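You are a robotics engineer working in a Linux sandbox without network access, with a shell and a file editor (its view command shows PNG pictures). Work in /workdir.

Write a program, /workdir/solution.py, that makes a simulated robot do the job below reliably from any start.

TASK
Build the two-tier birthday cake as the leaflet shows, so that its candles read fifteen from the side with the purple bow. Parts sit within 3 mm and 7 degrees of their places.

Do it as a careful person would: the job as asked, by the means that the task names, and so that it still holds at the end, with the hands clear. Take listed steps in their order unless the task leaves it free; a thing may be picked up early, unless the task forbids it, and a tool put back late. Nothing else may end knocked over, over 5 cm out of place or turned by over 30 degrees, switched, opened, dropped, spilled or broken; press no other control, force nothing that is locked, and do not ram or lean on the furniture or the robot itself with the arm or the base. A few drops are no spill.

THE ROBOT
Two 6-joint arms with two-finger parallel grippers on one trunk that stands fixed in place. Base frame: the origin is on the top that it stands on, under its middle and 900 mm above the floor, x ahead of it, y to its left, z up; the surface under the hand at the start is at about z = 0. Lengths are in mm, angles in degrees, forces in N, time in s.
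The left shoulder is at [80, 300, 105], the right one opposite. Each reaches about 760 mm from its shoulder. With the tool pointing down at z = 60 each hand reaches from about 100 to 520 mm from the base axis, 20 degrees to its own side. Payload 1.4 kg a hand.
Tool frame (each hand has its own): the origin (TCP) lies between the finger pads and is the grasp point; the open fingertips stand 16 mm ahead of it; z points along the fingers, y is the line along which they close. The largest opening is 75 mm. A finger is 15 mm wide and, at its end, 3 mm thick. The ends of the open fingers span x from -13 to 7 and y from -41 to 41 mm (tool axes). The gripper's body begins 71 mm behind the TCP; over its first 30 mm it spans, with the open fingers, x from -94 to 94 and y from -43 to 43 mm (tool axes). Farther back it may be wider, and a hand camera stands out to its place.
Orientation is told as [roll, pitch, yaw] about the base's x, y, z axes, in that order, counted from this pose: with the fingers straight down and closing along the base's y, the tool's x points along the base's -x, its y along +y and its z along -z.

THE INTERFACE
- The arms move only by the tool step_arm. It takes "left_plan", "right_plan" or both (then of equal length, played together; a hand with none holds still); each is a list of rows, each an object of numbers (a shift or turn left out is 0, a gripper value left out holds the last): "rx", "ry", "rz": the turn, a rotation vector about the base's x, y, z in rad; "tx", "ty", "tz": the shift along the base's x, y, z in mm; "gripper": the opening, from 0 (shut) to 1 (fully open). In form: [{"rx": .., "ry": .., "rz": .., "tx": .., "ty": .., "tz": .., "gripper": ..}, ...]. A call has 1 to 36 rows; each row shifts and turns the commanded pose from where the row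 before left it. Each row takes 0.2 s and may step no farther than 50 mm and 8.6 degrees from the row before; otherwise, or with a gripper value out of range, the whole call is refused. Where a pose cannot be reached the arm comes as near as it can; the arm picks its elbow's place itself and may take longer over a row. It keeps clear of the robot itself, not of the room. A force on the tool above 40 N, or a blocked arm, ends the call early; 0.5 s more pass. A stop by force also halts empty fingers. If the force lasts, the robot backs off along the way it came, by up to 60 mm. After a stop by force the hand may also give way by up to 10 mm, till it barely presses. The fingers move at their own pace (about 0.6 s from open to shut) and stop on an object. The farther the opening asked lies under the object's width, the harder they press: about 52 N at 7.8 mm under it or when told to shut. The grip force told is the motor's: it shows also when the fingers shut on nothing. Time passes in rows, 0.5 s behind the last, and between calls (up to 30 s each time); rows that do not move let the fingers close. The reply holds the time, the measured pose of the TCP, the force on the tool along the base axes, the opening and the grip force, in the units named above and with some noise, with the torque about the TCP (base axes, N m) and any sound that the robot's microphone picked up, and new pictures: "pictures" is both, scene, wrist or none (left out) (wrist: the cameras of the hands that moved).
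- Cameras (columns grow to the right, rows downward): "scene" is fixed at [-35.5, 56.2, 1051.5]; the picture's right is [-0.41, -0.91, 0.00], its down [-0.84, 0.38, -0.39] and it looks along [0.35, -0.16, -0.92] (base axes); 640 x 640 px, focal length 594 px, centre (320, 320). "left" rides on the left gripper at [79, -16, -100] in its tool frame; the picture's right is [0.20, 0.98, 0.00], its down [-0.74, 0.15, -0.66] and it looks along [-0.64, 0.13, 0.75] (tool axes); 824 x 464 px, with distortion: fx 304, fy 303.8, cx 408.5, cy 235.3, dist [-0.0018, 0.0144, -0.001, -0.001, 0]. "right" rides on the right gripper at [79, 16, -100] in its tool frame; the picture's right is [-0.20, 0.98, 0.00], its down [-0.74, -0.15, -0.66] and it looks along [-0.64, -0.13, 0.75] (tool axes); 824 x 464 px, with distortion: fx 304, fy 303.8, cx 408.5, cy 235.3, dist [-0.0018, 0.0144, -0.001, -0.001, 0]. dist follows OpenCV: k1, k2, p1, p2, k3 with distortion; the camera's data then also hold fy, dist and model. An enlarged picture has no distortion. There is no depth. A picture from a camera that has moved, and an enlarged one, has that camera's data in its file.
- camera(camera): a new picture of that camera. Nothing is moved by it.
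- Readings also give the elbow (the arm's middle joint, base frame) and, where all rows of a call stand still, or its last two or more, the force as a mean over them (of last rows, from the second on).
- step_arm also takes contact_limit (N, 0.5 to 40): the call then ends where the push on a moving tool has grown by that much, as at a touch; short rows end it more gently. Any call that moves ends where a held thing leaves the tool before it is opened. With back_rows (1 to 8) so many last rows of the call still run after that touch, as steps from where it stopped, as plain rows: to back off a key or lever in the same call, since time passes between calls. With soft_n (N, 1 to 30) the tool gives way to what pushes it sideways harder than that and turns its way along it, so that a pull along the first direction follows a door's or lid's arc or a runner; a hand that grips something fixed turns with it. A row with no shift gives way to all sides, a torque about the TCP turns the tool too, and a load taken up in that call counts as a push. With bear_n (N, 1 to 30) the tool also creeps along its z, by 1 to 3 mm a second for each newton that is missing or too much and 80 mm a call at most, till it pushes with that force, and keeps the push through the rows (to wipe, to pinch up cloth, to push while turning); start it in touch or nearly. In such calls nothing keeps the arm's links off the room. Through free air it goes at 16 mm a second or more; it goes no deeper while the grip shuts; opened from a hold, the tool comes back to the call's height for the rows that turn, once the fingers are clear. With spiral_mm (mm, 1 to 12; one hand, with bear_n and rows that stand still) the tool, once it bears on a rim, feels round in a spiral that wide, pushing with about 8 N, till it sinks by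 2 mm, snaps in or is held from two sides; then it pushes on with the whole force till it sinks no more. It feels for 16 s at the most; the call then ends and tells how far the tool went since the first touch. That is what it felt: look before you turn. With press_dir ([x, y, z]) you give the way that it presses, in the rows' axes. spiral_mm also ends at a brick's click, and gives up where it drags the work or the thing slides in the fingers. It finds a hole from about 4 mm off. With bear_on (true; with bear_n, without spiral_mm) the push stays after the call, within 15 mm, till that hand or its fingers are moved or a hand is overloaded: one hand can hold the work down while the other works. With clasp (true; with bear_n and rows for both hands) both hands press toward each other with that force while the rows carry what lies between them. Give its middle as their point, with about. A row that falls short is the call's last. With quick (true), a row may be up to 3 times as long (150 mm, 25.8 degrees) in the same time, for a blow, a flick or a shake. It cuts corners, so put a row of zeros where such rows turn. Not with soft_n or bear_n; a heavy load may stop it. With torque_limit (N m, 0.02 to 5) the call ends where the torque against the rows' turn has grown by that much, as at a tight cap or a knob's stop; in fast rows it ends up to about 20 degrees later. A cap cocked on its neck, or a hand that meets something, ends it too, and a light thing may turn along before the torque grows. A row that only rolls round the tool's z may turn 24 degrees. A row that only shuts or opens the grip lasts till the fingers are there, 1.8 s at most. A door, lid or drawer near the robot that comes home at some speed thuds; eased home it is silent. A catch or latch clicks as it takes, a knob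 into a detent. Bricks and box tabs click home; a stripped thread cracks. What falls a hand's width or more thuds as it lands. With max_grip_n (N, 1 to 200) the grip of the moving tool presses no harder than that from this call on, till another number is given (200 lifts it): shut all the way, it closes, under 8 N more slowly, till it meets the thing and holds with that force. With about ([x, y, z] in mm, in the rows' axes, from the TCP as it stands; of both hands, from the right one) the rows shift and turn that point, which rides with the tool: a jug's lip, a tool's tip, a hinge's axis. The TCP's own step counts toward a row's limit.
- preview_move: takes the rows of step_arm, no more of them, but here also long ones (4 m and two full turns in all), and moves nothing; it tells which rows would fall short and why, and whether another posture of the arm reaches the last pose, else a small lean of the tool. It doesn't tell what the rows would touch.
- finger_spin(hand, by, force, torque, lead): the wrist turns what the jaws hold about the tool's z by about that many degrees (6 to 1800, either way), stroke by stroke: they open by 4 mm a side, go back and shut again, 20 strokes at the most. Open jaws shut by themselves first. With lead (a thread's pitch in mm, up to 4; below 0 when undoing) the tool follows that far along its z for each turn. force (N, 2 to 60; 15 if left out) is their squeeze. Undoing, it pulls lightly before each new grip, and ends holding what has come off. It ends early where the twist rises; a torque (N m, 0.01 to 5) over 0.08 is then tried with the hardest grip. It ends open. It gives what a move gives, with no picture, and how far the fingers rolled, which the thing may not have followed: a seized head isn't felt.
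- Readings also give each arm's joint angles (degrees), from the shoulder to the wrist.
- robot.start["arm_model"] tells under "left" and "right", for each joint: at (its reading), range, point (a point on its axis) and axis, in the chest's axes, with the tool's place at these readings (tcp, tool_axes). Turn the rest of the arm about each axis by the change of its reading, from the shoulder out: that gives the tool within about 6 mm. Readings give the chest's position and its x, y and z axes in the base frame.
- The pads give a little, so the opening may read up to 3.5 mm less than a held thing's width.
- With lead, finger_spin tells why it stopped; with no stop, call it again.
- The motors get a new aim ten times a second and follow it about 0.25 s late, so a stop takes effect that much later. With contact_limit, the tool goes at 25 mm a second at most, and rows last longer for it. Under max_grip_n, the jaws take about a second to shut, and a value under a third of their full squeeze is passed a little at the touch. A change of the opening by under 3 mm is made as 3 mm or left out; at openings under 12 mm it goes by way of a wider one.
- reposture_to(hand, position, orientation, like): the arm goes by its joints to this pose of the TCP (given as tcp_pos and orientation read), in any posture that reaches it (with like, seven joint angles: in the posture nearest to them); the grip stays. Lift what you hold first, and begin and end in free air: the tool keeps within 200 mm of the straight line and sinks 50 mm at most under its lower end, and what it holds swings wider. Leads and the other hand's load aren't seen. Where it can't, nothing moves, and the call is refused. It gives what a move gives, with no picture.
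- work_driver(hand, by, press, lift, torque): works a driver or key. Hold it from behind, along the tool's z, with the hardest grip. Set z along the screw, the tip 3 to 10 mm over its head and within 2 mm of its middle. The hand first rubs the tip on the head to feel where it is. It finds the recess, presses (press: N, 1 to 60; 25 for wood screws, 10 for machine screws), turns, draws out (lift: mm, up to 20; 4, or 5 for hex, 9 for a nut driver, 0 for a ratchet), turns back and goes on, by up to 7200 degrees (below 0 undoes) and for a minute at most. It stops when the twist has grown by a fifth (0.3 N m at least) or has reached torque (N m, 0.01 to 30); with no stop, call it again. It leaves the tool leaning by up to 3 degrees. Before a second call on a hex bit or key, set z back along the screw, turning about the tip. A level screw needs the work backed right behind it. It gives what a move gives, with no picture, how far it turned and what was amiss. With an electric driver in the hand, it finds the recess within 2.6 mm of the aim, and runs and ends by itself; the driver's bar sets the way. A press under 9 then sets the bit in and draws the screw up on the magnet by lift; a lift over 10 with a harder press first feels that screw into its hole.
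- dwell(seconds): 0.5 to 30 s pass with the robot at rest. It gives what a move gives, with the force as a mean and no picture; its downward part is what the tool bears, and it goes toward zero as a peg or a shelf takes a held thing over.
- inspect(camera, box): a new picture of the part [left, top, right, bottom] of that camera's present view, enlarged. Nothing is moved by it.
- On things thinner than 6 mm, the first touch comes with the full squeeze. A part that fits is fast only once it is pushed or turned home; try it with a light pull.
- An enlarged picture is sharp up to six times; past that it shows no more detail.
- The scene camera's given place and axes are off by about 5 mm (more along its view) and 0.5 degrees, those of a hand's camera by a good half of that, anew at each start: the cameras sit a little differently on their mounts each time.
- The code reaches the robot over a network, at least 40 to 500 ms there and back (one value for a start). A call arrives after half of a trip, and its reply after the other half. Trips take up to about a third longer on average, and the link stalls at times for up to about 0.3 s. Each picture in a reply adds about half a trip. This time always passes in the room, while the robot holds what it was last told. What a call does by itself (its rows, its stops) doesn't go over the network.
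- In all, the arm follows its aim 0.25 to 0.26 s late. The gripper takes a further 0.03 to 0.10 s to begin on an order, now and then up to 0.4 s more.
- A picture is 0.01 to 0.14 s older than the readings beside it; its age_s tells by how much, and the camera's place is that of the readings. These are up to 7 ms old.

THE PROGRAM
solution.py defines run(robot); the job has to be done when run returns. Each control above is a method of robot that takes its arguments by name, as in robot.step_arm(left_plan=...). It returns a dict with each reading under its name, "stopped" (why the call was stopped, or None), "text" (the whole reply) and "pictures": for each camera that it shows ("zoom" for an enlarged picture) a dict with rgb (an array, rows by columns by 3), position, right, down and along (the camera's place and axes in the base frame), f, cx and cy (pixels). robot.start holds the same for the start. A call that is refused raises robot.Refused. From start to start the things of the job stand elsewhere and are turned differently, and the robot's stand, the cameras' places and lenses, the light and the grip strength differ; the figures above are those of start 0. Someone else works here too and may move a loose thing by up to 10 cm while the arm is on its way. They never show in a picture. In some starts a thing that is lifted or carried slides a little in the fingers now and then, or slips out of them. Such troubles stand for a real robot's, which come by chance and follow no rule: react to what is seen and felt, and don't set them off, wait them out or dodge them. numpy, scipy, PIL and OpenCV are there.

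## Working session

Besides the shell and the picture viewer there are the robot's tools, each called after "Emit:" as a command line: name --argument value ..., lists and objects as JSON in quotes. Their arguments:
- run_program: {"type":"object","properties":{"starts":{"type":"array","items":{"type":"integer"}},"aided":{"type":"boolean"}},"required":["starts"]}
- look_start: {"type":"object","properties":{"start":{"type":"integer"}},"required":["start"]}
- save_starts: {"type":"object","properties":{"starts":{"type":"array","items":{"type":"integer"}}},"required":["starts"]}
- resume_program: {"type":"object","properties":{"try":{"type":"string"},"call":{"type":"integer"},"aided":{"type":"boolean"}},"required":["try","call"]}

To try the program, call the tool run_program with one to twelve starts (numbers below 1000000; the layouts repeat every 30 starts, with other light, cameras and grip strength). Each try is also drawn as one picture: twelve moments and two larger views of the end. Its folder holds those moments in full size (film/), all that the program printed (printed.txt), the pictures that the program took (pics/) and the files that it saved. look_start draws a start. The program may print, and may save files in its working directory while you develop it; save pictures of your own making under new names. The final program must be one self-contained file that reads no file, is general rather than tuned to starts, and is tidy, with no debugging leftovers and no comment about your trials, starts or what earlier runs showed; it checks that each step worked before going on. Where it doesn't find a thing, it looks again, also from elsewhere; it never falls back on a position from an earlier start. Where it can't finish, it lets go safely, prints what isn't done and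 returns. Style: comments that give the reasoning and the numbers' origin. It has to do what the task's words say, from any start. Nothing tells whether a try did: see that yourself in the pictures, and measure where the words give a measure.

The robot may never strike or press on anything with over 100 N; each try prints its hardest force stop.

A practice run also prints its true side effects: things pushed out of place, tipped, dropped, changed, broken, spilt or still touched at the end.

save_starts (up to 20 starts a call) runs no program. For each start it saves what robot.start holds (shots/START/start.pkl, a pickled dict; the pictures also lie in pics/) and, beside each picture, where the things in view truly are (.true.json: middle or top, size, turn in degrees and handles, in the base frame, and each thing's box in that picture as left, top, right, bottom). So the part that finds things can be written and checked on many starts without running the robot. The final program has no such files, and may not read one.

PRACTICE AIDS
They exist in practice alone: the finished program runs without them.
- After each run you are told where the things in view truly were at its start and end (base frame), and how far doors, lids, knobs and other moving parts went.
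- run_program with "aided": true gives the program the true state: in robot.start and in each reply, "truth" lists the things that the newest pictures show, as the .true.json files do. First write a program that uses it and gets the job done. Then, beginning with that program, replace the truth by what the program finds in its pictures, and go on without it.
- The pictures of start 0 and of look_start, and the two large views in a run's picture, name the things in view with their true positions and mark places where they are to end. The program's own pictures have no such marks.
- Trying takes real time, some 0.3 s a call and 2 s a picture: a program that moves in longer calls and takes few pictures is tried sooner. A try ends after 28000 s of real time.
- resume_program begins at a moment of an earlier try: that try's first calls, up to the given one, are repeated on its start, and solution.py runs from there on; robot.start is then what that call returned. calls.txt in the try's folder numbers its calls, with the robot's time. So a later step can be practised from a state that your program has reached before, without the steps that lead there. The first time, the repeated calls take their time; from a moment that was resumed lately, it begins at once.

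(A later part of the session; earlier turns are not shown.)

```bash
cd /workdir; cat src/e_plan.py src/e_take.py
```

```text
# ---------------------------------------------------------------- clearance and routes

def finger_spheres():
    sections, rows = np.array(FINGER_SECTIONS[::-1], float), [(-80, 12, -53, 13)]
    for z in (14.7, 9, 2, -7, -17, -29, -48):
        x0, x1, thick = (np.interp(z, sections[:, 0], sections[:, k]) for k in (1, 2, 3))
        count = int(np.ceil((x1 - x0 - thick) / max(thick, 7))) + 1
        rows += [(x, thick / 2, z, thick / 2) for x in np.linspace(x0 + thick / 2, x1 - thick / 2, count)]
    return np.array(rows)


# Spheres are rows (x, y, z, radius). Those away from the fingertips are drawn some mm too large.
FINGER_SPHERES = finger_spheres()
BODY_SPHERES = {hand: np.array([(x, y, -70, 20) for x in (-80, -56, -32, -9) for y in (-31, 0, 31)]
                               + [(-44, 0, z, 36) for z in (-105, -140, -175)] + [(87, -18 * s, -111, 27)]
                               + [(x, -7 * s, -113, 18) for x in (5, 30, 55)], float) for hand, s in SIDE.items()}
ALONG_LINKS = np.array([np.interp(np.r_[0.4:1:4j, 1.2:2:5j, 2.5, 3], range(4), row) for row in np.eye(4)]).T
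LINK_RADIUS = 48

# The robot's mast and the arms' feet, and the back of the table, which is crowded with the kitchen's things.
ROOM = Solids.of([Piece(np.vstack([circle(65, 0, 15), circle(65, 630, -87, -13)]))]
                 + [p for x, y, _ in BASE.values() for p in box((x - 38, x + 38), (y - 102, y + 102), (0, 58))]
                 + box((735, 1200), (-900, 900), (0, 450)) + box((530, 735), (-900, -200), (0, 170)))
MARGIN = 20          # in free moves: the arm trails its path by up to a degree, 9 mm at the hand
GRAZE = -1.5         # the least gap of all: the spheres stand out of the true fingers by about that
TRAVEL_COST = np.array([1.0, 1.0, 0.8, 0.6, 0.5, 0.4])
HOME = np.array([0, -10, 75, 75, 0, 0]) * DEG
PARK = {hand: np.array([35 * s, -30, 80, 75, 0, 0]) * DEG for hand, s in SIDE.items()}


def hand_spheres(hand, tool, width):
    """The middles (..., n, 3) and the radii of a gripper's spheres; width may be an array too."""
    local = np.vstack([FINGER_SPHERES, FINGER_SPHERES * (1, -1, 1, 1), BODY_SPHERES[hand]])
    side = np.repeat([0.5, -0.5, 0], [len(FINGER_SPHERES)] * 2 + [len(BODY_SPHERES[hand])])
    return apply(tool, local[:, :3] + (np.asarray(width)[..., None] * side)[..., None] * (0, 1, 0)), local[:, 3]


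def joint_room(q):
    """How far the nearest joint is from its limit. The elbow counts from 25 degrees short of straight."""
    return np.minimum(q - JOINT_MIN - np.array([0, 0, 10, 0, 0, 0]) * DEG, JOINT_MAX - q).min(-1)


class Space:
    """What one arm, with what it holds, has to keep clear of."""

    def __init__(self, world, hand, without=(), others=None):
        """others: the solids of the other arm, if it is not to be taken as it stands."""
        self.world, self.hand = world, hand
        held = [t for t in world.things if t.hand == hand]
        self.load = sum(MASS[t.shape] for t in held)
        self.held = np.vstack([np.zeros((0, 3))] + [apply(t.T, t.shape.skin) for t in held if t not in without])
        if others is None:
            others = [world.arm_solids(OTHER[hand], world.arms[OTHER[hand]])]
        self.solids = Solids.join([ROOM] + world.solids(list(without) + held) + others)

    def joints(self, tool):
        return self.world.readings_for(self.hand, tool, self.load)

    def gap(self, q, width, far=MARGIN + 5.0):
        """The least gap at readings q (n, 6); minus infinity where a joint is at its limit."""
        gaps, inside = np.full(len(q), -np.inf), joint_room(q) > 2 * DEG
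        if not inside.any():
            return gaps
        tool, points = self.world.chain_at(self.hand, q[inside], self.load)
        middles, radii = hand_spheres(self.hand, tool, np.broadcast_to(width, len(q))[inside])
        middles, radii = np.hstack([middles, apply(tool, self.held)]), np.r_[radii, np.ones(len(self.held))]
        # The hand against the arm's own foot and upper arm.
        own = np.hstack([points[:, :1] * (1, 1, 0.3), points[:, :1], (ALONG_LINKS @ points)[:, :3]])
        near = np.linalg.norm(middles[:, ::2, None] - own[:, None], axis=-1) - radii[::2, None] - LINK_RADIUS
        middles, radii = np.hstack([middles, ALONG_LINKS @ points]), np.r_[radii, np.full(len(ALONG_LINKS), LINK_RADIUS)]
        gaps[inside] = np.minimum(np.minimum(self.solids.gap(middles, radii, far), middles[..., 2] - radii).min(1),
                                  near.min((1, 2)))
        # A posture at which a move has failed counts as an obstacle some 8 degrees wide.
        for failed in self.world.shunned[self.hand]:
            gaps = np.minimum(gaps, 100 * (np.linalg.norm((q - failed) * TRAVEL_COST, axis=1) - 8 * DEG))
        return gaps


def route(space, width, start, goal, joints=lambda q: q, weights=TRAVEL_COST, lift=None):
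    """Clear straight legs between two states, by a lazily tested roadmap; None if there are none.

    The states are joint readings, unless `joints` makes readings of them. Detours are sought
    toward the state `lift`.
    """
    rng, ends = space.world.rng, np.array([start, goal])
    lift = np.r_[(start[0] + goal[0]) / 2, HOME[1:]] if lift is None else lift
    tight = np.minimum(space.gap(joints(ends), width), MARGIN)
    if tight[1] < GRAZE:
        return None
    tight[0] = max(tight[0], -30)

    def is_clear(states):
        # Near its ends a route may be as tight as they are.
        away = np.linalg.norm((states[:, None] - ends) * weights, axis=-1)
        return space.gap(joints(states), width) > np.minimum(MARGIN, (tight - 2 + 50 * away).min(1))

    nodes, lengths, tested = ends, np.zeros((0, 0)), set()
    for _ in range(6):
        every = np.linalg.norm((nodes[:, None] - nodes) * weights, axis=-1) + 0.15
        every[:len(lengths), :len(lengths)] = lengths
        lengths = every
        for _ in range(60):
            before, path = csgraph.dijkstra(lengths, indices=0, return_predecessors=True)[1], [1]
            while path[0] > 0:
                path.insert(0, before[path[0]])
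            if path[0] < 0:
                break
            for a, b in zip(path, path[1:]):
                if (a, b) not in tested and not is_clear(np.linspace(nodes[a], nodes[b], int(lengths[a, b] / 0.04) + 2)).all():
                    lengths[a, b] = lengths[b, a] = 0
                    break
                tested.add((a, b))
            else:
                return [joints(np.linspace(nodes[a], nodes[b], 60)) for a, b in zip(path, path[1:])]
        more = start + (goal - start) * np.clip(rng.uniform(-0.5, 1.5, (120, 1)), 0, 1)
        size = rng.uniform(0.15, 1, (120, 1))
        more += (lift - more) * size * rng.uniform(0, 1, more.shape) + 0.2 * size * rng.standard_normal(more.shape) / weights
        nodes = np.vstack([nodes, more[is_clear(more)][:25]])
    return None


def level_route(space, width, start, goal):
    """A route between two tool poses that turns the held thing about the vertical alone."""
    def joints(states):
        return space.joints(pose(states[:, :3], rot(2, states[:, 3]) @ start[:3, :3]))

    turn = goal[:3, :3] @ start[:3, :3].T
    turn = np.arctan2(turn[1, 0], turn[0, 0])
    for turn in (turn, turn - 2 * np.pi * np.sign(turn)):
        a, b = np.r_[start[:3, 3], 0], np.r_[goal[:3, 3], turn]
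        legs = route(space, width, a, b, joints, np.array([1 / 350] * 3 + [0.4]), np.r_[(a + b)[:2] / 2, b[2] + 30, turn / 2])
        if legs and np.abs(np.diff(np.vstack(legs), axis=0)).max() < 30 * DEG:
            return legs
    return None


def viewpoint(space, points, seen_from=(), distance=(190, 300), rise=(20, 60), blockers=None, facing=None):
    """Readings from which the hand's camera sees most of the points, and from a new side.

    Gives a few, the best first. facing: the points' normals, if they lie on a surface.
    """
    world, hand, rng, count = space.world, space.hand, space.world.rng, 4000
    middle, high, around = points.mean(0), rng.uniform(*rise, count) * DEG, rng.uniform(0, 2 * np.pi, count)
    outward = np.c_[np.cos(high) * np.cos(around), np.cos(high) * np.sin(around), np.sin(high)]
    away = rng.uniform(*distance, count)
    # The fingers fill the picture's lower middle, so the points go into its upper half.
    R = (frame(-outward, -UP) @ rot(2, rng.normal(0, 1.0, count)) @ rot(0, -rng.uniform(5, 22, count) * DEG)
         @ rot(1, rng.uniform(-25, 25, count) * DEG))
    cameras = pose(middle + outward * away[:, None], R)
    q = space.joints(cameras @ inv(world.mount(hand)))
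    cost = away / distance[0] + 0.35 * np.linalg.norm((q - world.arms[hand].q) * TRAVEL_COST, axis=1)
    for eye in seen_from:
        cost += 2 * np.abs(outward @ unit(eye - middle)) ** 3
    usable = np.flatnonzero(joint_room(q) > 6 * DEG)
    usable = usable[np.argsort(cost[usable])[:400]]
    usable = usable[space.gap(q[usable], world.arms[hand].width) > MARGIN]
    usable = np.r_[usable[:30], rng.permutation(usable[30:])[:40]]
    own = gripper_solids(hand, world.arms[hand].width, False).at(inv(world.mount(hand)))
    for k in usable:
        eye, local = cameras[k, :3, 3], apply(inv(cameras[k]), points)
        shown = ((np.abs(local[:, :2]) < local[:, 2:] * (1.2, 0.68)).all(1) & ~own.hide(np.zeros(3), local, 2)
                 & ~(blockers or space.solids).hide(eye, points, 1))
        cost[k] += 8 * (1 - np.mean(shown * (1 if facing is None else (facing * unit(eye - points)).sum(1) > 0.25)))
    return q[usable[np.argsort(cost[usable])[:4]]]
# ---------------------------------------------------------------- grips

MASS = {SMALL_CAKE: 0.46, PILLAR: 0.02, CROWN: 0.03, **dict.fromkeys([*ROSES.values(), *CANDLES.values()], 0.01)}
# How deep a part sinks into its seat.
SINKS = {SMALL_CAKE: SMALL_PEG, PILLAR: 32, CROWN: 40,
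         **dict.fromkeys(ROSES.values(), 24), **dict.fromkeys(CANDLES.values(), CANDLE_PEG)}
ALL_ROUND = np.arange(0, 360, 10)
# Where a shape is gripped: height on its axis, width there, turns about the axis, and a cost.
STATIONS = {
    PILLAR: [(89, 24, ALL_ROUND, 0), (68, 18, ALL_ROUND, 0), (56, 18, ALL_ROUND, 0.2), (16, 14, ALL_ROUND, 1)],
    SMALL_CAKE: [(85, 12, ALL_ROUND, 0)],
    CROWN: [(52, 31, ALL_ROUND, 0.5), (62, 36, ALL_ROUND, 1), (24, 19.2, ALL_ROUND, 0), (10, 19.2, ALL_ROUND, 0.5)],
    **dict.fromkeys(ROSES.values(), [(35, 30, ALL_ROUND, 0), (10, 5.1, ALL_ROUND, 1)]),
    CANDLES["candle 1"]: [(z, 12, (90, 270), cost) for z, cost in ((30, 0.5), (42, 0), (55, 0.3))]
    + [(37, 9.4, (0, 180), 1.5), (8, 3.6, (90, 270), 2)],
    CANDLES["candle 5"]: [(z, 12, (90, 270), cost) for z, cost in ((27, 0.5), (42, 0), (57, 0.3))]
    + [(32, 27, (0, 180), 1.5), (8, 3.6, (90, 270), 2)]}
SPARE = 14           # by so much the fingers open wider than the part: twice the hand's error, on each side
LET_GO = 7           # and by so much to let go of it
BACK = 35            # the straight way in and out: the fingertips' 16 mm and the widest part's half
HANDOVER_COST = 4.0  # about that of a grip with 2 mm of room: a hand-over is one more thing that may fail


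class Grips:
    """All ways to grip a shape. T[kind, spin] are the tool's poses in the shape's frame.

    Only a round shape has more than one spin: it may be put down at another than it was taken.
    """

    def __init__(self, T, width, cost):
        self.T, self.width, self.cost = np.array(T), np.array(width, float), np.array(cost, float)

    @staticmethod
    @functools.cache
    def of(shape, bold=False):
        """bold: a rose's head is nearly a ball, so the fingers may also close on it askew."""
        rows = []
        for (height, width, spins, cost), lean, back, skew in itertools.product(
                STATIONS[shape], range(-170, 181, 10), (2, 10), (0, -20, 20, -40, 40, -60, 60)):
            if skew and not (bold and shape in ROSES.values() and width > 10 and back > 2 and 30 <= abs(lean) <= 150):
                continue
            turn = rot(2, np.array(spins) * DEG) @ rot(1, lean * DEG) @ TOOL_DOWN @ rot(2, skew * DEG)
            T = pose((0, 0, height), turn) @ pose((1.5, 0, -back))
            # The fingers must shut on this station first, and pass the rest of the shape on their way in.
            shut = shape.solids.gap(*hand_spheres("left", T[0], width)).min()
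            way_in = T[0] @ pose(np.outer(range(0, -BACK, -7), UP))
            if shut > -0.8 and shape.solids.gap(*hand_spheres("left", way_in, width + SPARE)).min() > 3:
                # The small cake hangs safest where its dowel lies along the fingers.
                cost += back / 16 + abs(skew) / 20 + (lean / 25) ** 2 * (shape is SMALL_CAKE)
                rows += [(T, width, cost)] if shape.round else [(t[None], width, cost) for t in T]
        return Grips(*zip(*rows))

    @classmethod
    def present(cls, thing, width):
        """The grip that a part is held with. The holes' play lets it go in leaning by 3 degrees."""
        spins = rot(2, ALL_ROUND * DEG if thing.shape.round else np.zeros(1))
        leans = [np.eye(3)] + [rot(2, a) @ rot(0, 3 * DEG) @ rot(2, -a) for a in np.arange(0, 360, 60) * DEG]
        return cls([pose(R=lean @ spins) @ inv(thing.T) for lean in leans], [width] * 7, [0] + [1] * 6)


def tightness(gap):
    """The cost of a gap: nothing at 12 mm, 4 at 2 mm and 10 where it grazes."""
    return np.where(gap > GRAZE, 4 * ((12 - np.clip(gap, GRAZE, 12)) / 10) ** 3, np.inf)


def stance_cost(space, tool, width, spare, rises):
    """The cost of tool poses (..., 4, 4) that are entered along the fingers and left upward, or the reverse."""
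    shape, tool = tool.shape[:-2], tool.reshape(-1, 4, 4)
    width, alive, cost = np.broadcast_to(width, shape).ravel(), np.arange(len(tool)), np.full(len(tool), np.inf)
    gap, room = np.full(len(tool), 12.0), np.full(len(tool), 14 * DEG)
    for back, rise in [(0, 0), (BACK, 0), (BACK / 2, 0)] + [(0, rise) for rise in rises]:
        q = space.joints(shifted(tool[alive] @ pose((0, 0, -back)), rise * UP))
        gap[alive] = np.minimum(gap[alive], space.gap(q, width[alive] + spare * (rise == 0), 12))
        room[alive] = np.minimum(room[alive], joint_room(q))
        alive = alive[gap[alive] > GRAZE]
    cost[alive] = (tightness(gap) + 5 * (1 - room / (14 * DEG)) ** 2)[alive]
    return cost.reshape(shape)


def lift_height(shape, T):
    """How far a part is lifted straight up: a standing one may stick in a hole as deep as its peg."""
    return 18 + SINKS[shape] * (T[2, 2] > 0.9)


def pick_costs(world, hand, thing, grips, T, without=()):
    """The cost of each grip for lifting a part from pose T, or for laying it there."""
    space, rise = Space(world, hand, [thing, *without], []), lift_height(thing.shape, T)
    return stance_cost(space, T @ grips.T, grips.width[:, None], SPARE, (rise / 2, rise)) + grips.cost[:, None]


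def place_costs(world, hand, shape, grips, seat, extra=()):
    """The cost of each grip for lowering a part into its seat."""
    space = Space(world, hand, [t for t in world.things if t.hand], list(extra))
    space.load, tool, depth = MASS[shape], seat @ grips.T, SINKS[shape]
    # A push along the fingers is steadiest, and the camera sees the peg best from the side.
    eye = unit(apply(tool, CAMERA[hand][None, :3, 3])[..., 0, :] - seat[:3, 3])
    return (stance_cost(space, tool, grips.width[:, None], LET_GO, (depth / 2 + 4, depth + 18))
            + 1.2 * (1 + tool[..., 2, 2]) + np.abs(eye[..., 2]) ** 4 + grips.cost[:, None])


def crowding(hand, tools, widths, other, width, spare):
    """The cost of a hand's grips on a part that the other hand has with the grip `other`."""
    solids = Solids.join([gripper_solids(OTHER[hand], width + wider).at(other @ pose((0, 0, -back)))
                          for wider, back in ((0, 0), (spare, 0), (spare, 20))])
    gap = np.full(tools.shape[:2], 14.0)
    for back in (0, 15, 30):
        alive = np.nonzero(gap > 2)
        spheres = hand_spheres(hand, tools[alive] @ pose((0, 0, -back)), widths[alive[0]])
        gap[alive] = np.minimum(gap[alive], solids.gap(*spheres, 14).min(-1))
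    # Both arms' errors add up here, so the gap counts as 2 mm less.
    return tightness(np.where(gap > 2, gap - 2, -np.inf))


def ways_on(world, shape, grips, seat):
    """Yields the cost of getting a part to its seat, for each hand and each kind of grip.

    At first without a hand-over, then with one more allowed each time.
    """
    costs = {hand: place_costs(world, hand, shape, grips, seat).min(1) for hand in HANDS}
    yield costs
    for _ in range(0 if shape is SMALL_CAKE else 3):
        before, costs = costs, dict(costs)
        for hand in HANDS:
            left = before[OTHER[hand]].copy()
            for _ in range(10):
                k = left.argmin()
                if left[k] == np.inf:
                    break
                shared = crowding(hand, grips.T, grips.width + LET_GO, grips.T[k, 0], grips.width[k], SPARE).min(1)
                costs[hand] = np.minimum(costs[hand], left[k] + HANDOVER_COST + shared + grips.cost)
                # Grips much like this one would tell nothing new.
                left[np.linalg.norm(apply(grips.T[:, 0], [(0, 0, 0), (0, 0, -40), (0, 30, 0)])
                                    - apply(grips.T[k, 0], [(0, 0, 0), (0, 0, -40), (0, 30, 0)]), axis=-1).max(1) < 19] = np.inf
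        yield costs


class Plan:
    """The next thing to do with a part: which hand is to grip it how, and where it is to be then."""

    def __init__(self, cost=np.inf, thing=None, hand=None, grip=None, width=None, at=None):
        self.cost, self.thing, self.hand, self.grip, self.width, self.at = cost, thing, hand, grip, width, at


def cheapest(plans):
    return min(plans, key=lambda plan: plan.cost, default=Plan())


def best_grip(thing, hand, grips, costs, at=None):
    kind, spin = np.unravel_index(costs.argmin(), costs.shape)
    return Plan(costs[kind, spin], thing, hand, grips.T[kind, spin], grips.width[kind], at)


def plan_pick(world, things, seat, bold=False):
    """The best part and grip to begin the way to a seat with.

    bold: with grips askew too, and nudging other loose parts that lie in the fingers' way.
    """
    shape, best = things[0].shape, Plan()
    grips = Grips.of(shape, bold)
    picks = {(thing, hand): pick_costs(world, hand, thing, grips, thing.T) for thing in things for hand in HANDS}
    if bold:
        light = [t for t in world.things if t.shape in MASS and t.shape is not SMALL_CAKE and t.T[2, 3] < BIG_TOP / 2]
        picks = {(thing, hand): np.minimum(costs, pick_costs(world, hand, thing, grips, thing.T, light) + 8)
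                 for (thing, hand), costs in picks.items()}
    least = min(costs.min() for costs in picks.values())
    for count, onward in enumerate(ways_on(world, shape, grips, seat)):
        best = cheapest(best_grip(thing, hand, grips, costs + onward[hand][:, None]) for (thing, hand), costs in picks.items())
        if best.cost <= least + min(costs.min() for costs in onward.values()) + (count + 1) * (HANDOVER_COST + 1):
            break
    if shape is not SMALL_CAKE:
        return best
    # The small cake is too heavy to hand over, but it fits its stand at each quarter turn.
    for quarters in (1, 2, 3):
        turned = things[0].T @ pose(R=rot(2, quarters * np.pi / 2))
        there = {hand: pick_costs(world, hand, things[0], grips, turned) for hand in HANDS}
        then = HANDOVER_COST + min((there[hand] + onward[hand][:, None]).min() for hand in HANDS)
        best = cheapest([best] + [best_grip(things[0], hand, grips, picks[things[0], hand] + there[hand] + then, turned)
                                  for hand in HANDS])
    return best


def plan_meeting(world, thing, grips, onward):
    """Where the hands best meet, and how the other one takes the part, given its costs from there on."""
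    giver, taker, rng, best = thing.hand, OTHER[thing.hand], world.rng, Plan()
    given, width = inv(thing.T), world.arms[giver].width + 2
    kinds = np.flatnonzero(np.isfinite(onward))
    costs = (crowding(taker, grips.T[kinds], grips.width[kinds] + SPARE, given, width, LET_GO)
             + onward[kinds, None] + HANDOVER_COST)
    # The hands meet over the table's middle, in one of many random poses that suit both arms.
    spaces = {hand: Space(world, hand, [thing], []) for hand in HANDS}
    meetings = pose(rng.uniform((180, -260, 110), (430, 260, 380), (6000, 3)), Rotation.random(6000, random_state=rng).as_matrix())
    q = spaces[giver].joints(meetings @ given)
    meetings = meetings[(joint_room(q) > 8 * DEG) & (Space(world, giver, others=[]).gap(q, width) > MARGIN)]
    for k in np.argsort((costs + rng.uniform(0, 0.7, costs.shape)).ravel())[:60]:
        kind, spin = kinds[k // costs.shape[1]], k % costs.shape[1]
        cost, grip, wide = costs.ravel()[k], grips.T[kind, spin], grips.width[kind]
        if cost >= best.cost:
            continue
        at = meetings[joint_room(spaces[taker].joints(meetings @ grip)) > 8 * DEG][:40]
        extra = (stance_cost(spaces[giver], at @ given, width, LET_GO, ()) + at[:, 2, 3] / 300
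                 + stance_cost(spaces[taker], at @ grip, wide, SPARE, ()))
        for i in np.argsort(extra)[:3]:
            if cost + extra[i] < best.cost:
                arm = world.arm_solids(giver, ArmState(spaces[giver].joints(at[i] @ given), 0, width))
                if Space(world, taker, [thing], [arm]).gap(spaces[taker].joints(at[i, None] @ grip), wide)[0] > 1:
                    best = Plan(cost + extra[i], thing, taker, grip, wide, at[i])
    return best


def plan_held(world, thing, seat):
    """What to do with a held part: the grip as it is to stand on the seat, or a hand-over."""
    held, grips = Grips.present(thing, world.arms[thing.hand].width + 2), Grips.of(thing.shape)
    best = best_grip(thing, thing.hand, held, place_costs(world, thing.hand, thing.shape, held, seat))
    if thing.shape is not SMALL_CAKE and best.cost > 2 * HANDOVER_COST:
        for count, onward in enumerate(ways_on(world, thing.shape, grips, seat)):
            best = cheapest([best, plan_meeting(world, thing, grips, onward[OTHER[thing.hand]])])
            if best.cost < (count + 4) * HANDOVER_COST:
                break
    return best


def resting_place(world, thing):
    """A pose just above a free spot of the table, at which the hand can let a part go; or None."""
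    hand, rng, count = thing.hand, world.rng, 600
    turns = rot(2, rng.uniform(0, 2 * np.pi, count)) @ rot(1, rng.uniform(0, 1.2, count)) @ rot(2, rng.uniform(0, 2 * np.pi, count))
    T = pose(rng.uniform((200, -450, 0), (500, 450, 0), (count, 3)), turns @ TOOL_DOWN @ thing.T[:3, :3])
    T[:, 2, 3] = 3 - apply(T, thing.shape.corners)[..., 2].min(1)
    space, middle = Space(world, hand, [thing], []), (T @ thing.shape.middle)[:, :3, 3]
    cost = (stance_cost(space, T @ inv(thing.T), world.arms[hand].width, SPARE, (20, 40)) + middle[:, 2] / 5
            + tightness(space.solids.gap(middle, thing.shape.radius + 10)))
    return T[cost.argmin()] if cost.min() < np.inf else None
```

```bash
cd /workdir; cat src/g_look.py exp/tail.py exp/x4.py rp.py
```

```text
# ---------------------------------------------------------------- looking

# Postures (degrees) that show the table from many sides and with all joints well turned, so that
# the arms' errors can be told apart. They and the ways between them keep the hand above the
# height of the cakes, and away from the far side, where tall things stand.
SURVEY = {
    "right": [(26, -2, 106, 78, -65, 22), (43, 8, 80, 74, -19, 98), (14, -31, 110, 75, -52, 100), (-5, -48, 120, 78, -48, 61),
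              (34, -37, 99, 76, 26, -49), (-9, -42, 79, 72, 39, -110), (-48, -5, 77, 72, -3, -109), (-10, -16, 83, 79, 54, -56)],
    "left": [(-33, -46, 122, 79, 73, -42), (-34, -39, 82, 80, 56, -96), (-10, -13, 92, 81, 31, -88), (-16, -14, 67, 60, 5, -106),
             (21, 14, 48, 77, 5, -111), (-38, 14, 65, 79, -14, 6), (-40, -6, 61, 78, -32, 71), (-21, -20, 53, 68, 20, 110),
             (-10, 8, 74, 80, -46, 94), (13, 1, 91, 75, -42, 100), (3, -26, 91, 79, -59, 55)]}
PARTS = [*CANDLES.values(), *2 * list(ROSES.values()), *4 * [PILLAR], CROWN]
UNSEEN = Solids.of(box((150, 760), (-700, 700), (0, 112)))      # where parts may stand that are not yet found
FITS, FITS_WELL = 0.45, 0.6      # shares of an outline found: true poses reach the first, wrong ones seldom the second
ASTRAY = 135         # how far from its last place a part is sought first: it may have been moved by 100 mm


class Lookout:
    """Takes the pictures that keep the world's model true."""

    def __init__(self, rig):
        self.rig, self.world = rig, rig.world
        self.cake, self.ghosts = None, []

    def look(self, hand, *things):
        """Takes a picture and learns from it. Gives the share of each thing's outline found; nan if out of sight."""
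        view = self.rig.picture(hand)
        for landmark in [self.cake, *self.world.named(*BOARDS.values())]:
            if landmark not in things:
                self.world.measure(view, landmark, need=0.65)
        fits = [self.world.measure(view, thing, need=FITS) for thing in things]
        return [np.nan if lines is None else lines.share for lines in fits]

    def view_from(self, hand, points, seen_from=(), extra=(), without=(), **options):
        """Moves a hand's camera to where it sees the points; tells whether it got there."""
        if any(t.hand == hand for t in self.world.things):
            return False
        other = self.world.arm_solids(OTHER[hand], self.world.arms[OTHER[hand]])
        blockers = Solids.join(self.world.solids(without) + [other] + [s for s in extra if s is not UNSEEN])
        for q in viewpoint(self.rig.space(hand, extra), points, seen_from, blockers=blockers, **options)[:3]:
            with contextlib.suppress(Setback):
                self.rig.go(hand, q, 10, extra, ask=False)
                return True
        return False

    def survey(self):
        """Finds the big things and the arms' errors, then the bow and the parts."""
        def visit(hand, q, width=2):
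            arm = self.rig.arms[hand]
            # A posture that is not quite reached gives as good a view.
            with contextlib.suppress(Setback):
                arm.follow(arm.path_along([np.linspace(arm.state.q, q, 60)]), width)

        for hand in HANDS:
            # The fingers stay open on the way up: a part may be standing between them.
            visit(hand, HOME, None)
            self.rig.picture(hand)
            visit(hand, PARK[hand])
        for attempt in range(2):
            for hand, postures in SURVEY.items():
                visit(hand, HOME)
                # A second round raises the shoulder, which gives other views and only more clearance.
                for q in np.array(postures) * DEG - np.array([0, 8, 0, 0, 0, 0]) * DEG * attempt:
                    visit(hand, q)
                    self.rig.picture(hand)
                visit(hand, HOME)
                visit(hand, PARK[hand])
            self.cake = find_landmarks(self.world, self.rig.views)
            if self.cake:
                break
        else:
            raise Setback("the large cake is not to be seen")
        find_bottle(self.world, self.rig.views)
        find_small_cake(self.world, self.rig.views, (100, -620, 0), (520, 200, 24))
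        self.find_bow()
        self.cover((110, -620), (400, -100), 3)
        self.cover((150, -50), (690, 500), 3)
        self.find_missing(*TABLE)

    def cover(self, low, high, most, distance=(260, 400)):
        """Takes pictures of those places in a box that fewer than four views show, `most` at most."""
        points = np.stack(np.meshgrid(np.arange(low[0], high[0], 25), np.arange(low[1], high[1], 25), 24.0), -1).reshape(-1, 3)
        points[np.linalg.norm(points[:, :2] - self.cake.T[:2, 3], axis=1) < 100, 2] += BIG_TOP - 10
        points = points[Solids.join(self.world.solids() + [ROOM]).gap(points, 0) > 8]
        near = np.linalg.norm(points[:, None] - points, axis=-1) < 130
        eyes, seen, lack = [], [], np.full(len(points), 4.0)

        def count(view):
            camera = self.world.camera(view)
            eyes.append(camera[:3, 3])
            seen.append(view.shows(view.pixels(apply(inv(camera), points))) & ~self.world.blockers(view).hide(eyes[-1], points))
            np.maximum(lack - seen[-1], 0, out=lack)

        for view in self.rig.views:
            count(view)
        for _ in range(most):
            if (near @ lack ** 2).max(initial=0) < 30:
                return
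            which = near[(near @ lack ** 2).argmax()] & (lack > 0)
            before = [eye for eye, shown in zip(eyes, seen) if shown[which].mean() > 0.5]
            for hand in HANDS[::1 if points[which, 1].mean() > -60 else -1]:
                self.rig.make_way(OTHER[hand], [UNSEEN])
                if self.view_from(hand, points[which], before, [UNSEEN], distance=distance, rise=(35, 80)):
                    self.look(hand)
                    count(self.rig.views[-1])
                    which &= ~seen[-1]
                    break
            # What stays hidden must not use up all the pictures.
            lack[which] = np.maximum(lack[which] - 1, 0)

    def find_bow(self):
        """Turns the large cake's frame so that its x axis points at the bow."""
        for attempt in range(7):
            shares, seen = bow_shares(self.world, self.rig.views, self.cake)
            open_ = (shares > 0.05) | (seen < 0.6)
            if shares.max() > 0.4 or open_.sum() == 1:
                side = shares.argmax() if shares.max() > 0.4 else open_.argmax()
                self.world.reset(self.cake, self.cake.T @ pose(R=rot(2, side * np.pi / 2)), (0.7, 0.7, 0.2, 0.1, 0.1, 0.4))
                return
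            # Of the sides that may have it, the one nearest to the robot is the easiest to see.
            sides = [self.cake.T @ pose(R=rot(2, k * np.pi / 2)) for k in np.flatnonzero(open_ | ~open_.any())]
            side = sorted(sides, key=lambda T: T[0, 0])[attempt // 2 % len(sides)]
            hand = "left" if side[1, 0] > -0.5 else "right"
            if self.view_from(hand, apply(side, BOW * (1.03, 1.03, 1)), extra=[UNSEEN], facing=side[:3, 0], rise=(30, 65)):
                self.look(hand)
        raise Setback("the bow is not to be seen")

    def find_missing(self, low, high):
        """Looks in the present views for all parts that the model lacks, within a box."""
        if not self.world.named(SMALL_CAKE):
            find_small_cake(self.world, self.rig.views, (*low[:2], 0), (*high[:2], 24 if high[2] < 120 else 144))
        wanted = [shape for shape in dict.fromkeys(PARTS) for _ in range(PARTS.count(shape) - len(self.world.named(shape)))]
        likely = np.array([t.T[:3, :3] for t in self.world.named(BOARDS["right"], SMALL_CAKE)] or [np.eye(3)])
        return find_parts(self.world, self.rig.views, wanted, low, high, likely, self.ghosts) if wanted else []

    def seek(self, thing):
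        """Forgets where a part was, and looks for it round there from several sides."""
        middle = (self.world.where(thing) @ thing.shape.middle)[:3, 3]
        self.world.remove(thing)
        self.rig.views = []
        low, high = np.maximum(middle - ASTRAY, TABLE[0]), np.minimum(middle + ASTRAY, TABLE[1])
        low[2], high[2] = TABLE[0][2], 260 if np.linalg.norm(middle[:2] - self.cake.T[:2, 3]) < 150 else TABLE[1][2]
        self.cover(low, high, 6, (190, 320))
        found = self.find_missing(low, high)
        for part in found:
            part.enough = FITS
        if not any(part.shape is thing.shape for part in found):
            self.ghosts.append(middle)
            self.seek_everywhere()

    def seek_everywhere(self):
        self.rig.views = []
        self.cover(*TABLE, 22)
        self.find_missing(TABLE[0], (*TABLE[1][:2], 112))

    def gauge(self, thing, hands, spread_, *bases):
        """Measures how a held part sits in the fingers, with these hands' cameras."""
        world, views = self.world, []
        if not self.rig.arms[thing.hand].holds():
            raise Setback(f"the {thing.shape.name} has slipped out")
        for hand in hands:
            self.look(hand, *bases)
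            views.append(self.rig.views[-1])
        if thing.shape is SMALL_CAKE:
            # The whole cake narrows by as much as its 12 mm dowel does between the fingers.
            thing.looks = SMALL_CAKE.squeezed(thing.T[1, :3], min(world.arms[thing.hand].width / 12 + 0.02, 1))
        world.loosen(thing, spread_)
        fits = [(view, world.fit(view, thing)) for view in views]
        shares = [lines.share for _, lines in fits if lines is not None]
        if shares and np.mean(shares) >= FITS_WELL:
            for view in views:
                world.measure(view, thing, need=FITS)
            return True
        # It may have slid, or swung about the line along which the fingers close.
        held, tries = thing.T, []
        for swing in (0, 20, -20, 45, -45, 70, -70):
            world.reset(thing, pose(R=rot(1, swing * DEG)) @ held, (3.5, 9))
            fits = line_up(world, views, thing)[1]
            if fits:
                tries.append((np.mean([lines.share for _, lines in fits]) - 0.1 * (swing != 0), thing.T, fits))
        share, T, fits = max(tries, key=lambda t: t[0], default=(0, held, []))
        world.reset(thing, T if share >= FITS else held, (2, 5))
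        for view, lines in fits * int(share >= FITS):
            world.measure(view, thing, lines.T, FITS)
        return share >= FITS


# ======================================================== development tail
import os, pickle, time, traceback, builtins, sys
NAMES={'pillar':'white cake pillar','red rose':'red rose pick','yellow rose':'yellow rose pick','crown':'gold crown topper','candle 1':'purple one candle','candle 5':'purple five candle','small cake':'small pink cake','large cake':'large pink cake'}
np.set_printoptions(linewidth=200,suppress=True,precision=2)
class Log:
    def __init__(s,robot): s.r=robot;s.start=robot.start;s.Refused=robot.Refused;s.L=[('start',{},s.slim(robot.start))];s.t=robot.start['time'];s.n0=0;s.truth=[]
    def slim(s,r): return dict(r,pictures={c:{k:v for k,v in p.items() if k!='rgb'} for c,p in r['pictures'].items()})
    def __getattr__(s,n):
        if n.startswith('__'): raise AttributeError(n)
        def f(**k):
            r=getattr(s.r,n)(**k);s.L.append((n,k,s.slim(r)));s.t=r.get('time',s.t)
            if r['pictures']: s.truth=r.get('truth',[]);s.npic=s.__dict__.get('npic',0)+1
            return r
        return f
LOG=None
def print(*a):
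    with open('log.txt','a') as f: builtins.print(f'[{len(LOG.L)-1+LOG.n0} t{LOG.t:.0f} c{time.process_time():.0f}]',*a,file=f)
SHAPES={x.name:x for x in (BIG_CAKE,LEAFLET,*BOARDS.values(),*STATIONS,BOTTLE,BOTTLE_CAP)}
CLASSES={c.__name__:c for c in (Job,Lookout,Place,Rig,Arm,World,Thing,View,ArmState,Plan,Solids,Lines)}
class Pk(pickle.Pickler):
    def persistent_id(s,o):
        if isinstance(o,Shape): return 'S'+o.name
        if isinstance(o,Log): return 'R'
        if isinstance(o,type) and CLASSES.get(o.__name__) is o: return 'C'+o.__name__
class Un(pickle.Unpickler):
    def persistent_load(s,p): return SHAPES[p[1:]] if p[0]=='S' else CLASSES[p[1:]] if p[0]=='C' else LOG
def dump(o,f):
    with open(f,'wb') as h: Pk(h).dump(o)
def checkpoint(job):
    n=len(LOG.L)-1+LOG.n0;v=job.rig.views;job.rig.views=v[-2:];dump(job,f'ck{n}.pkl');job.rig.views=v;print('checkpoint',n)
_measure=World.measure
SEEN=[]
def measure(self,view,thing,guess=None,need=0.5):
    l=_measure(self,view,thing,guess,need)
    if getattr(view,'verbose',False) and thing.shape.name in NAMES:
        T=self.where(thing,view.arms);c=(T@thing.shape.middle)[:3,3];tt=[t for t in getattr(view,'truth',[]) if t['name']==NAMES[thing.shape.name]];e=''
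        if tt:
            t=min(tt,key=lambda t:np.linalg.norm(c-t['centre']));e=f"err {(c-t['centre']).round(1)} tilt {np.arccos(min(1,T[2,2]))/DEG:.0f}/{t['tilt']}"
        if l is not None and (thing.shape is not BIG_CAKE or l.share<.65):
            print('  see',view.hand[0],thing.shape.name,thing.hand or '',f'{l.share:.2f} n{l.count}/{l.whole} s{l.surprise:.1f}',(l.twist*[1,1,1,57,57,57]).round(1),e)
            if thing.shape is not BIG_CAKE and l.share<.75: save_crop(view,l)
    return l
def save_crop(view,l,size=200):
    lo=l.pixels.min(0);hi=l.pixels.max(0);c=(lo+hi)/2;w=(hi-lo).max()*.65+14;s=size/(2*w)
    M=np.array([[s,0,size/2-s*c[0]],[0,s,size/2-s*c[1]]]);im=cv2.warpAffine(view.rgb,M,(size,size),flags=cv2.INTER_CUBIC)
    for p,t in zip(l.pixels,l.trust):
        a=M@np.r_[p,1];cv2.circle(im,(int(a[0]*16),int(a[1]*16)),13,(0,255,0) if t>.6 else (255,0,255),-1,cv2.LINE_AA,4)
    os.makedirs('crops',exist_ok=True);cv2.imwrite(f'crops/{len(LOG.L)-1+LOG.n0:04d}_{len(os.listdir("crops")):03d}_{view.hand[0]}_{l.share*100:.0f}.jpg',im[...,::-1])
World.measure=measure
_look=Lookout.look
def look(self,hand,*things):
    p=self.rig.picture
    def picture(h):
        v=p(h);v.verbose=True;v.truth=LOG.truth;return v
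    self.rig.picture=picture
    try: return _look(self,hand,*things)
    finally: del self.rig.picture
Lookout.look=look
def traced(owner,name,fmt):
    f=getattr(owner,name) if owner else globals()[name]
    def g(*a,**k):
        t=time.process_time();r=f(*a,**k);print(name,fmt(r,*a),f'({time.process_time()-t:.0f}s)');return r
    setattr(owner,name,g) if owner else globals().__setitem__(name,g)
def leanof(T): return f"lean {np.arccos(np.clip(-T[2,2],-1,1))/DEG:.0f}"
def fplan(p,*a): return f"{p.thing.shape.name} {p.hand} cost {p.cost:.1f} w{p.width:.0f} z{p.grip[2,3]:.0f} {leanof(p.grip)} at {None if p.at is None else p.at[:3,3].round()}" if p.hand else 'none'
traced(None,'plan_pick',lambda p,*a:fplan(p)+(f" from {p.thing.T[:3,3].round()} tilt {np.arccos(p.thing.T[2,2])/DEG:.0f}" if p.hand else ''));traced(None,'plan_held',fplan)
traced(Lookout,'find_missing',lambda r,*a:[(t.shape.name,round(t.score,2),(t.T@t.shape.middle)[:3,3].round().astype(int).tolist(),round(np.arccos(np.clip(t.T[2,2],-1,1))/DEG)) for t in r])
traced(Arm,'shut',lambda r,arm,*a:(arm.state.width,arm.squeeze))
traced(Arm,'poke',lambda r,arm,goal,tip,*a:((apply(arm.tool,tip[None])-apply(goal,tip[None]))[0].round(1),LOG.L[-1][2][arm.hand+'_force']))
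traced(Lookout,'gauge',lambda r,*a:r)
_let_go=Job.let_go
def let_go(self,thing):
    print('let go',(inv(self.seat(self.aim))@self.world.where(thing))[:3,3].round(1),LOG.L[-1][2][thing.hand+'_force']);_let_go(self,thing)
Job.let_go=let_go
_sits=Job.sits
def sits(self,place,thing):
    off=inv(self.seat(place)@thing.shape.middle)@self.world.where(thing)@thing.shape.middle;r=_sits(self,place,thing)
    if np.linalg.norm(off[:3,3])<20: print('sits',thing.shape.name,r,off[:3,3].round(1),'tilt %.1f'%(angle_between(off[:3,2],UP)/DEG),'' if thing.shape.round else 'yaw %.1f'%(to_twist(off)[5]/DEG))
    return r
Job.sits=sits
_may=Arm.may_follow
def may(self,path):
    r=_may(self,path)
    if not r: print('refused',self.hand,(self.rig.world.shunned[self.hand][-1]/DEG).round(),LOG.L[-1][2]['text'].split('(')[-1][:80])
    return r
Arm.may_follow=may
_fill=Job.fill
def fill(self,*a):
    checkpoint(self);return _fill(self,*a)
Job.fill=fill
_Sb=Setback.__init__
def sb(self,*a):
    Exception.__init__(self,*a);print('SETBACK',*a)
Setback.__init__=sb
_run=run
def run(robot):
    global LOG
    LOG=Log(robot)
    try:
        if RESUME:
            LOG.n0=RESUME[1];job=Un(open(f'/workdir/runs/{RESUME[0]}/ck{RESUME[1]}.pkl','rb')).load();print('done',job.build());job.stand_clear()
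        else: _run(LOG)
    except Exception: print(traceback.format_exc());builtins.print(traceback.format_exc()[-300:])
    finally:
        pickle.dump(LOG.L,open('log.pkl','wb'))
        t=open('log.txt').read();builtins.print(t.split('\n')[-2][:100],'| setbacks',t.count('SETBACK'))

SETS=[[(8.9,7,200),(8.7,7,200),(8.5,7,200),(8.3,7,200),(8.1,7,200)],[(8.5,7,8.5),(8.5,7,10),(8.5,7,13),(8.1,7,10),(8.1,7,13)],
      [(8.5,7.9,0),(8.1,7.9,0),(8.1,7.9,0),(7.6,7.9,0),(7.6,7.9,0)],[(8.3,6,7.9),(7.6,6,7.9),(8.1,7.5,9),(7.6,7.5,9),(8.3,7,-10)]]
SURVEY.pop('left')
def _run(robot):
    s=int(os.getcwd().split('start')[-1]);kind=s%4
    Lookout.find_bow=Lookout.cover=Lookout.find_missing=lambda *a:None
    job=Job(robot);job.eyes.survey();w=job.world;rig=job.rig;sm=w.named(SMALL_CAKE)[0];g=Grips.of(SMALL_CAKE);h='right';arm=job.arms[h]
    lean=np.degrees(np.arccos(-g.T[:,0,2,2]));seat=sm.T@pose()
    p=best_grip(sm,h,g,pick_costs(w,h,sm,g,sm.T)+np.where(np.abs(lean-30)<1,0,50)[:,None]+20*(((sm.T@g.T)[...,0,2])<0.3));print(fplan(p))
    def tool(b): return sm.T@p.grip@pose((0,0,-b))
    def shot(tag,hand=h):
        v=rig.picture(hand);r=LOG.L[-1][2];t=[t for t in r['truth'] if t['name']=='small pink cake']
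        vv=rig.views;rig.views=[];dump(w,f'w{len(LOG.L)-1}.pkl');rig.views=vv
        print('shot',tag,hand[0],r[h+'_gripper_width'],r[h+'_finger_force'],np.round(r[h+'_tcp_pos']),[(x['centre'],x['tilt'],x['yaw']) for x in t])
    rig.go(h,w.readings_for(h,tool(BACK)),26,[UNSEEN.at(pose((0,0,-30)))])
    def watch(n):
        f=[(arm.state.width,arm.squeeze)]
        for _ in range(n): arm.send(np.zeros((1,6)));f.append((arm.state.width,arm.squeeze))
        return f
    for ask,most,more in SETS[kind]:
        try:
            w.loosen(sm,(2,2,.3,.2,.2,2))
            for b in (BACK/2,0):
                job.eyes.look(h,sm);arm.slide(tool(b),26);arm.settle(tool(b),np.zeros(3),np.diag([1,1,.7,25,25,25]),2.5 if b else 1.5,3)
            shot('free');T0=sm.T.copy();start=arm.tool
            arm.open_to(15.5)
            arm.send(np.zeros((2,6)),ask,max_grip_n=most);f=watch(3)
            if more: arm.send(np.zeros((1,6)),ask if more<0 else None,max_grip_n=abs(more));f+=['|']+watch(4)
            print('SHUT',ask,most,more,f);w.hand_to(sm,h)
            arm.slide(shifted(arm.tool,16*UP),step=5);up=arm.tool
            for d in (1,-1,0): arm.slide(shifted(up,(0,12*d,0)),step=12,rest=0)
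            LOG.dwell(seconds=8);shot('dwelt')
            arm.slide(shifted(start,-1*UP),step=5)
        except Setback as e: print('lost')
        if sm.hand: w.hand_to(sm,None)
        sm.T=T0;arm.shift_joints(np.zeros(6));arm.send(np.zeros((3,6)),26,max_grip_n=200);arm.slide(tool(BACK))
    job.eyes.look(h,sm);shot('free')
# replay helpers: run the present code against the logged replies of a run
from dv import *
import sol
_t=open('/workdir/exp/tail.py').read()
_t=_t.split('_measure=')[0].replace('def print','def print_')
_t=_t.replace(",BOTTLE_CAP)",")")
exec(_t)
class End(Exception): pass
class Fake:
    class Refused(Exception): pass
    def __init__(s,L,n,stop=None): s.L=L;s.n=n;s.start=L[0][2];s.stop=stop;s.truth=[]
    def __getattr__(s,name):
        if name.startswith('__'): raise AttributeError(name)
        def f(**k):
            s.n+=1
            if s.n>=len(s.L) or (s.stop and s.n>s.stop): raise End
            n,kk,r=s.L[s.n]
            if n!=name or ('pictures' in kk)!=('pictures' in k): raise End(f'diverged at {s.n}: {n} {name}')
            if r['pictures']: s.truth=r.get('truth',[])
            return r
        return f
def resume(run,n,stop=None,f=None):
    global LOG
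    L=loadrun(run);LOG=Fake(L,n,stop)
    job=Un(open(f'/workdir/runs/{run}/'+(f or f'ck{n}.pkl'),'rb')).load()
    return job,LOG
def show(w,view,things,s=1.5):
    im=None
    for t in things:
        l=w.fit(view,t)
        if l is not None: im=draw(view,l,im,s);print(t.shape.name,'share %.2f n%d/%d'%(l.share,l.count,l.whole),(l.twist*[1,1,1,57,57,57]).round(1))
        else: print(t.shape.name,'none')
    return im if im is not None else draw(view,None,None,s)
def save(ims,cols=2):
    if os.path.exists('/workdir/tmp/a.png'): os.remove('/workdir/tmp/a.png')
    ims=list(ims)
    while len(ims)%cols: ims.append(np.zeros_like(ims[0]))
    Image.fromarray(np.vstack([np.hstack(ims[i:i+cols]) for i in range(0,len(ims),cols)])).save('/workdir/tmp/a.png')
def stateat(L,n):
    st={}
    for _,k,r in L[:n+1]:
        if 'left_tcp_pos' in r:
            for h in HANDS:
                q=inverse(h,tool_reading(r,h));tr=np.zeros(6)
                if h in st: tr=np.clip(st[h].travel+(q-st[h].q)/(.5*DEG),-1,1)
                st[h]=ArmState(q,tr,r[h+'_gripper_width'])
    return st
def scaled(shape,M):
    ms=[]
    for m in shape.marks:
        k=Mark(m.points@M,m.colour,True,m.rough)
        if (k.outward*m.outward).sum()<0: k.outward=-k.outward
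        ms.append(k)
    s=Shape(shape.name,[Piece(p.corners@M,p.colour,p.rough) for p in shape.pieces],ms);s.middle=shape.middle
    return s
def fitscale(w,v,t,d,ratios,others=(1,),sp=(1.5,1.5,1.5,2,2,2)):
    out=[];P=w.P.copy();w.loosen(t,sp);e=cross(d,UP)
    for r in ratios:
        for o in others:
            t.shape=scaled(SMALL_CAKE,np.eye(3)-(1-r)*np.outer(d,d)-(1-o)*np.outer(e,e));l=w.fit(v,t)
            if l is not None:
                res=np.sqrt(np.average(np.minimum(l.edges**2,2)))
                out.append((round(l.share,2),round(r,3),o,l))
    t.shape=SMALL_CAKE;w.P=P
    return sorted(out,key=lambda x:-x[0])
```

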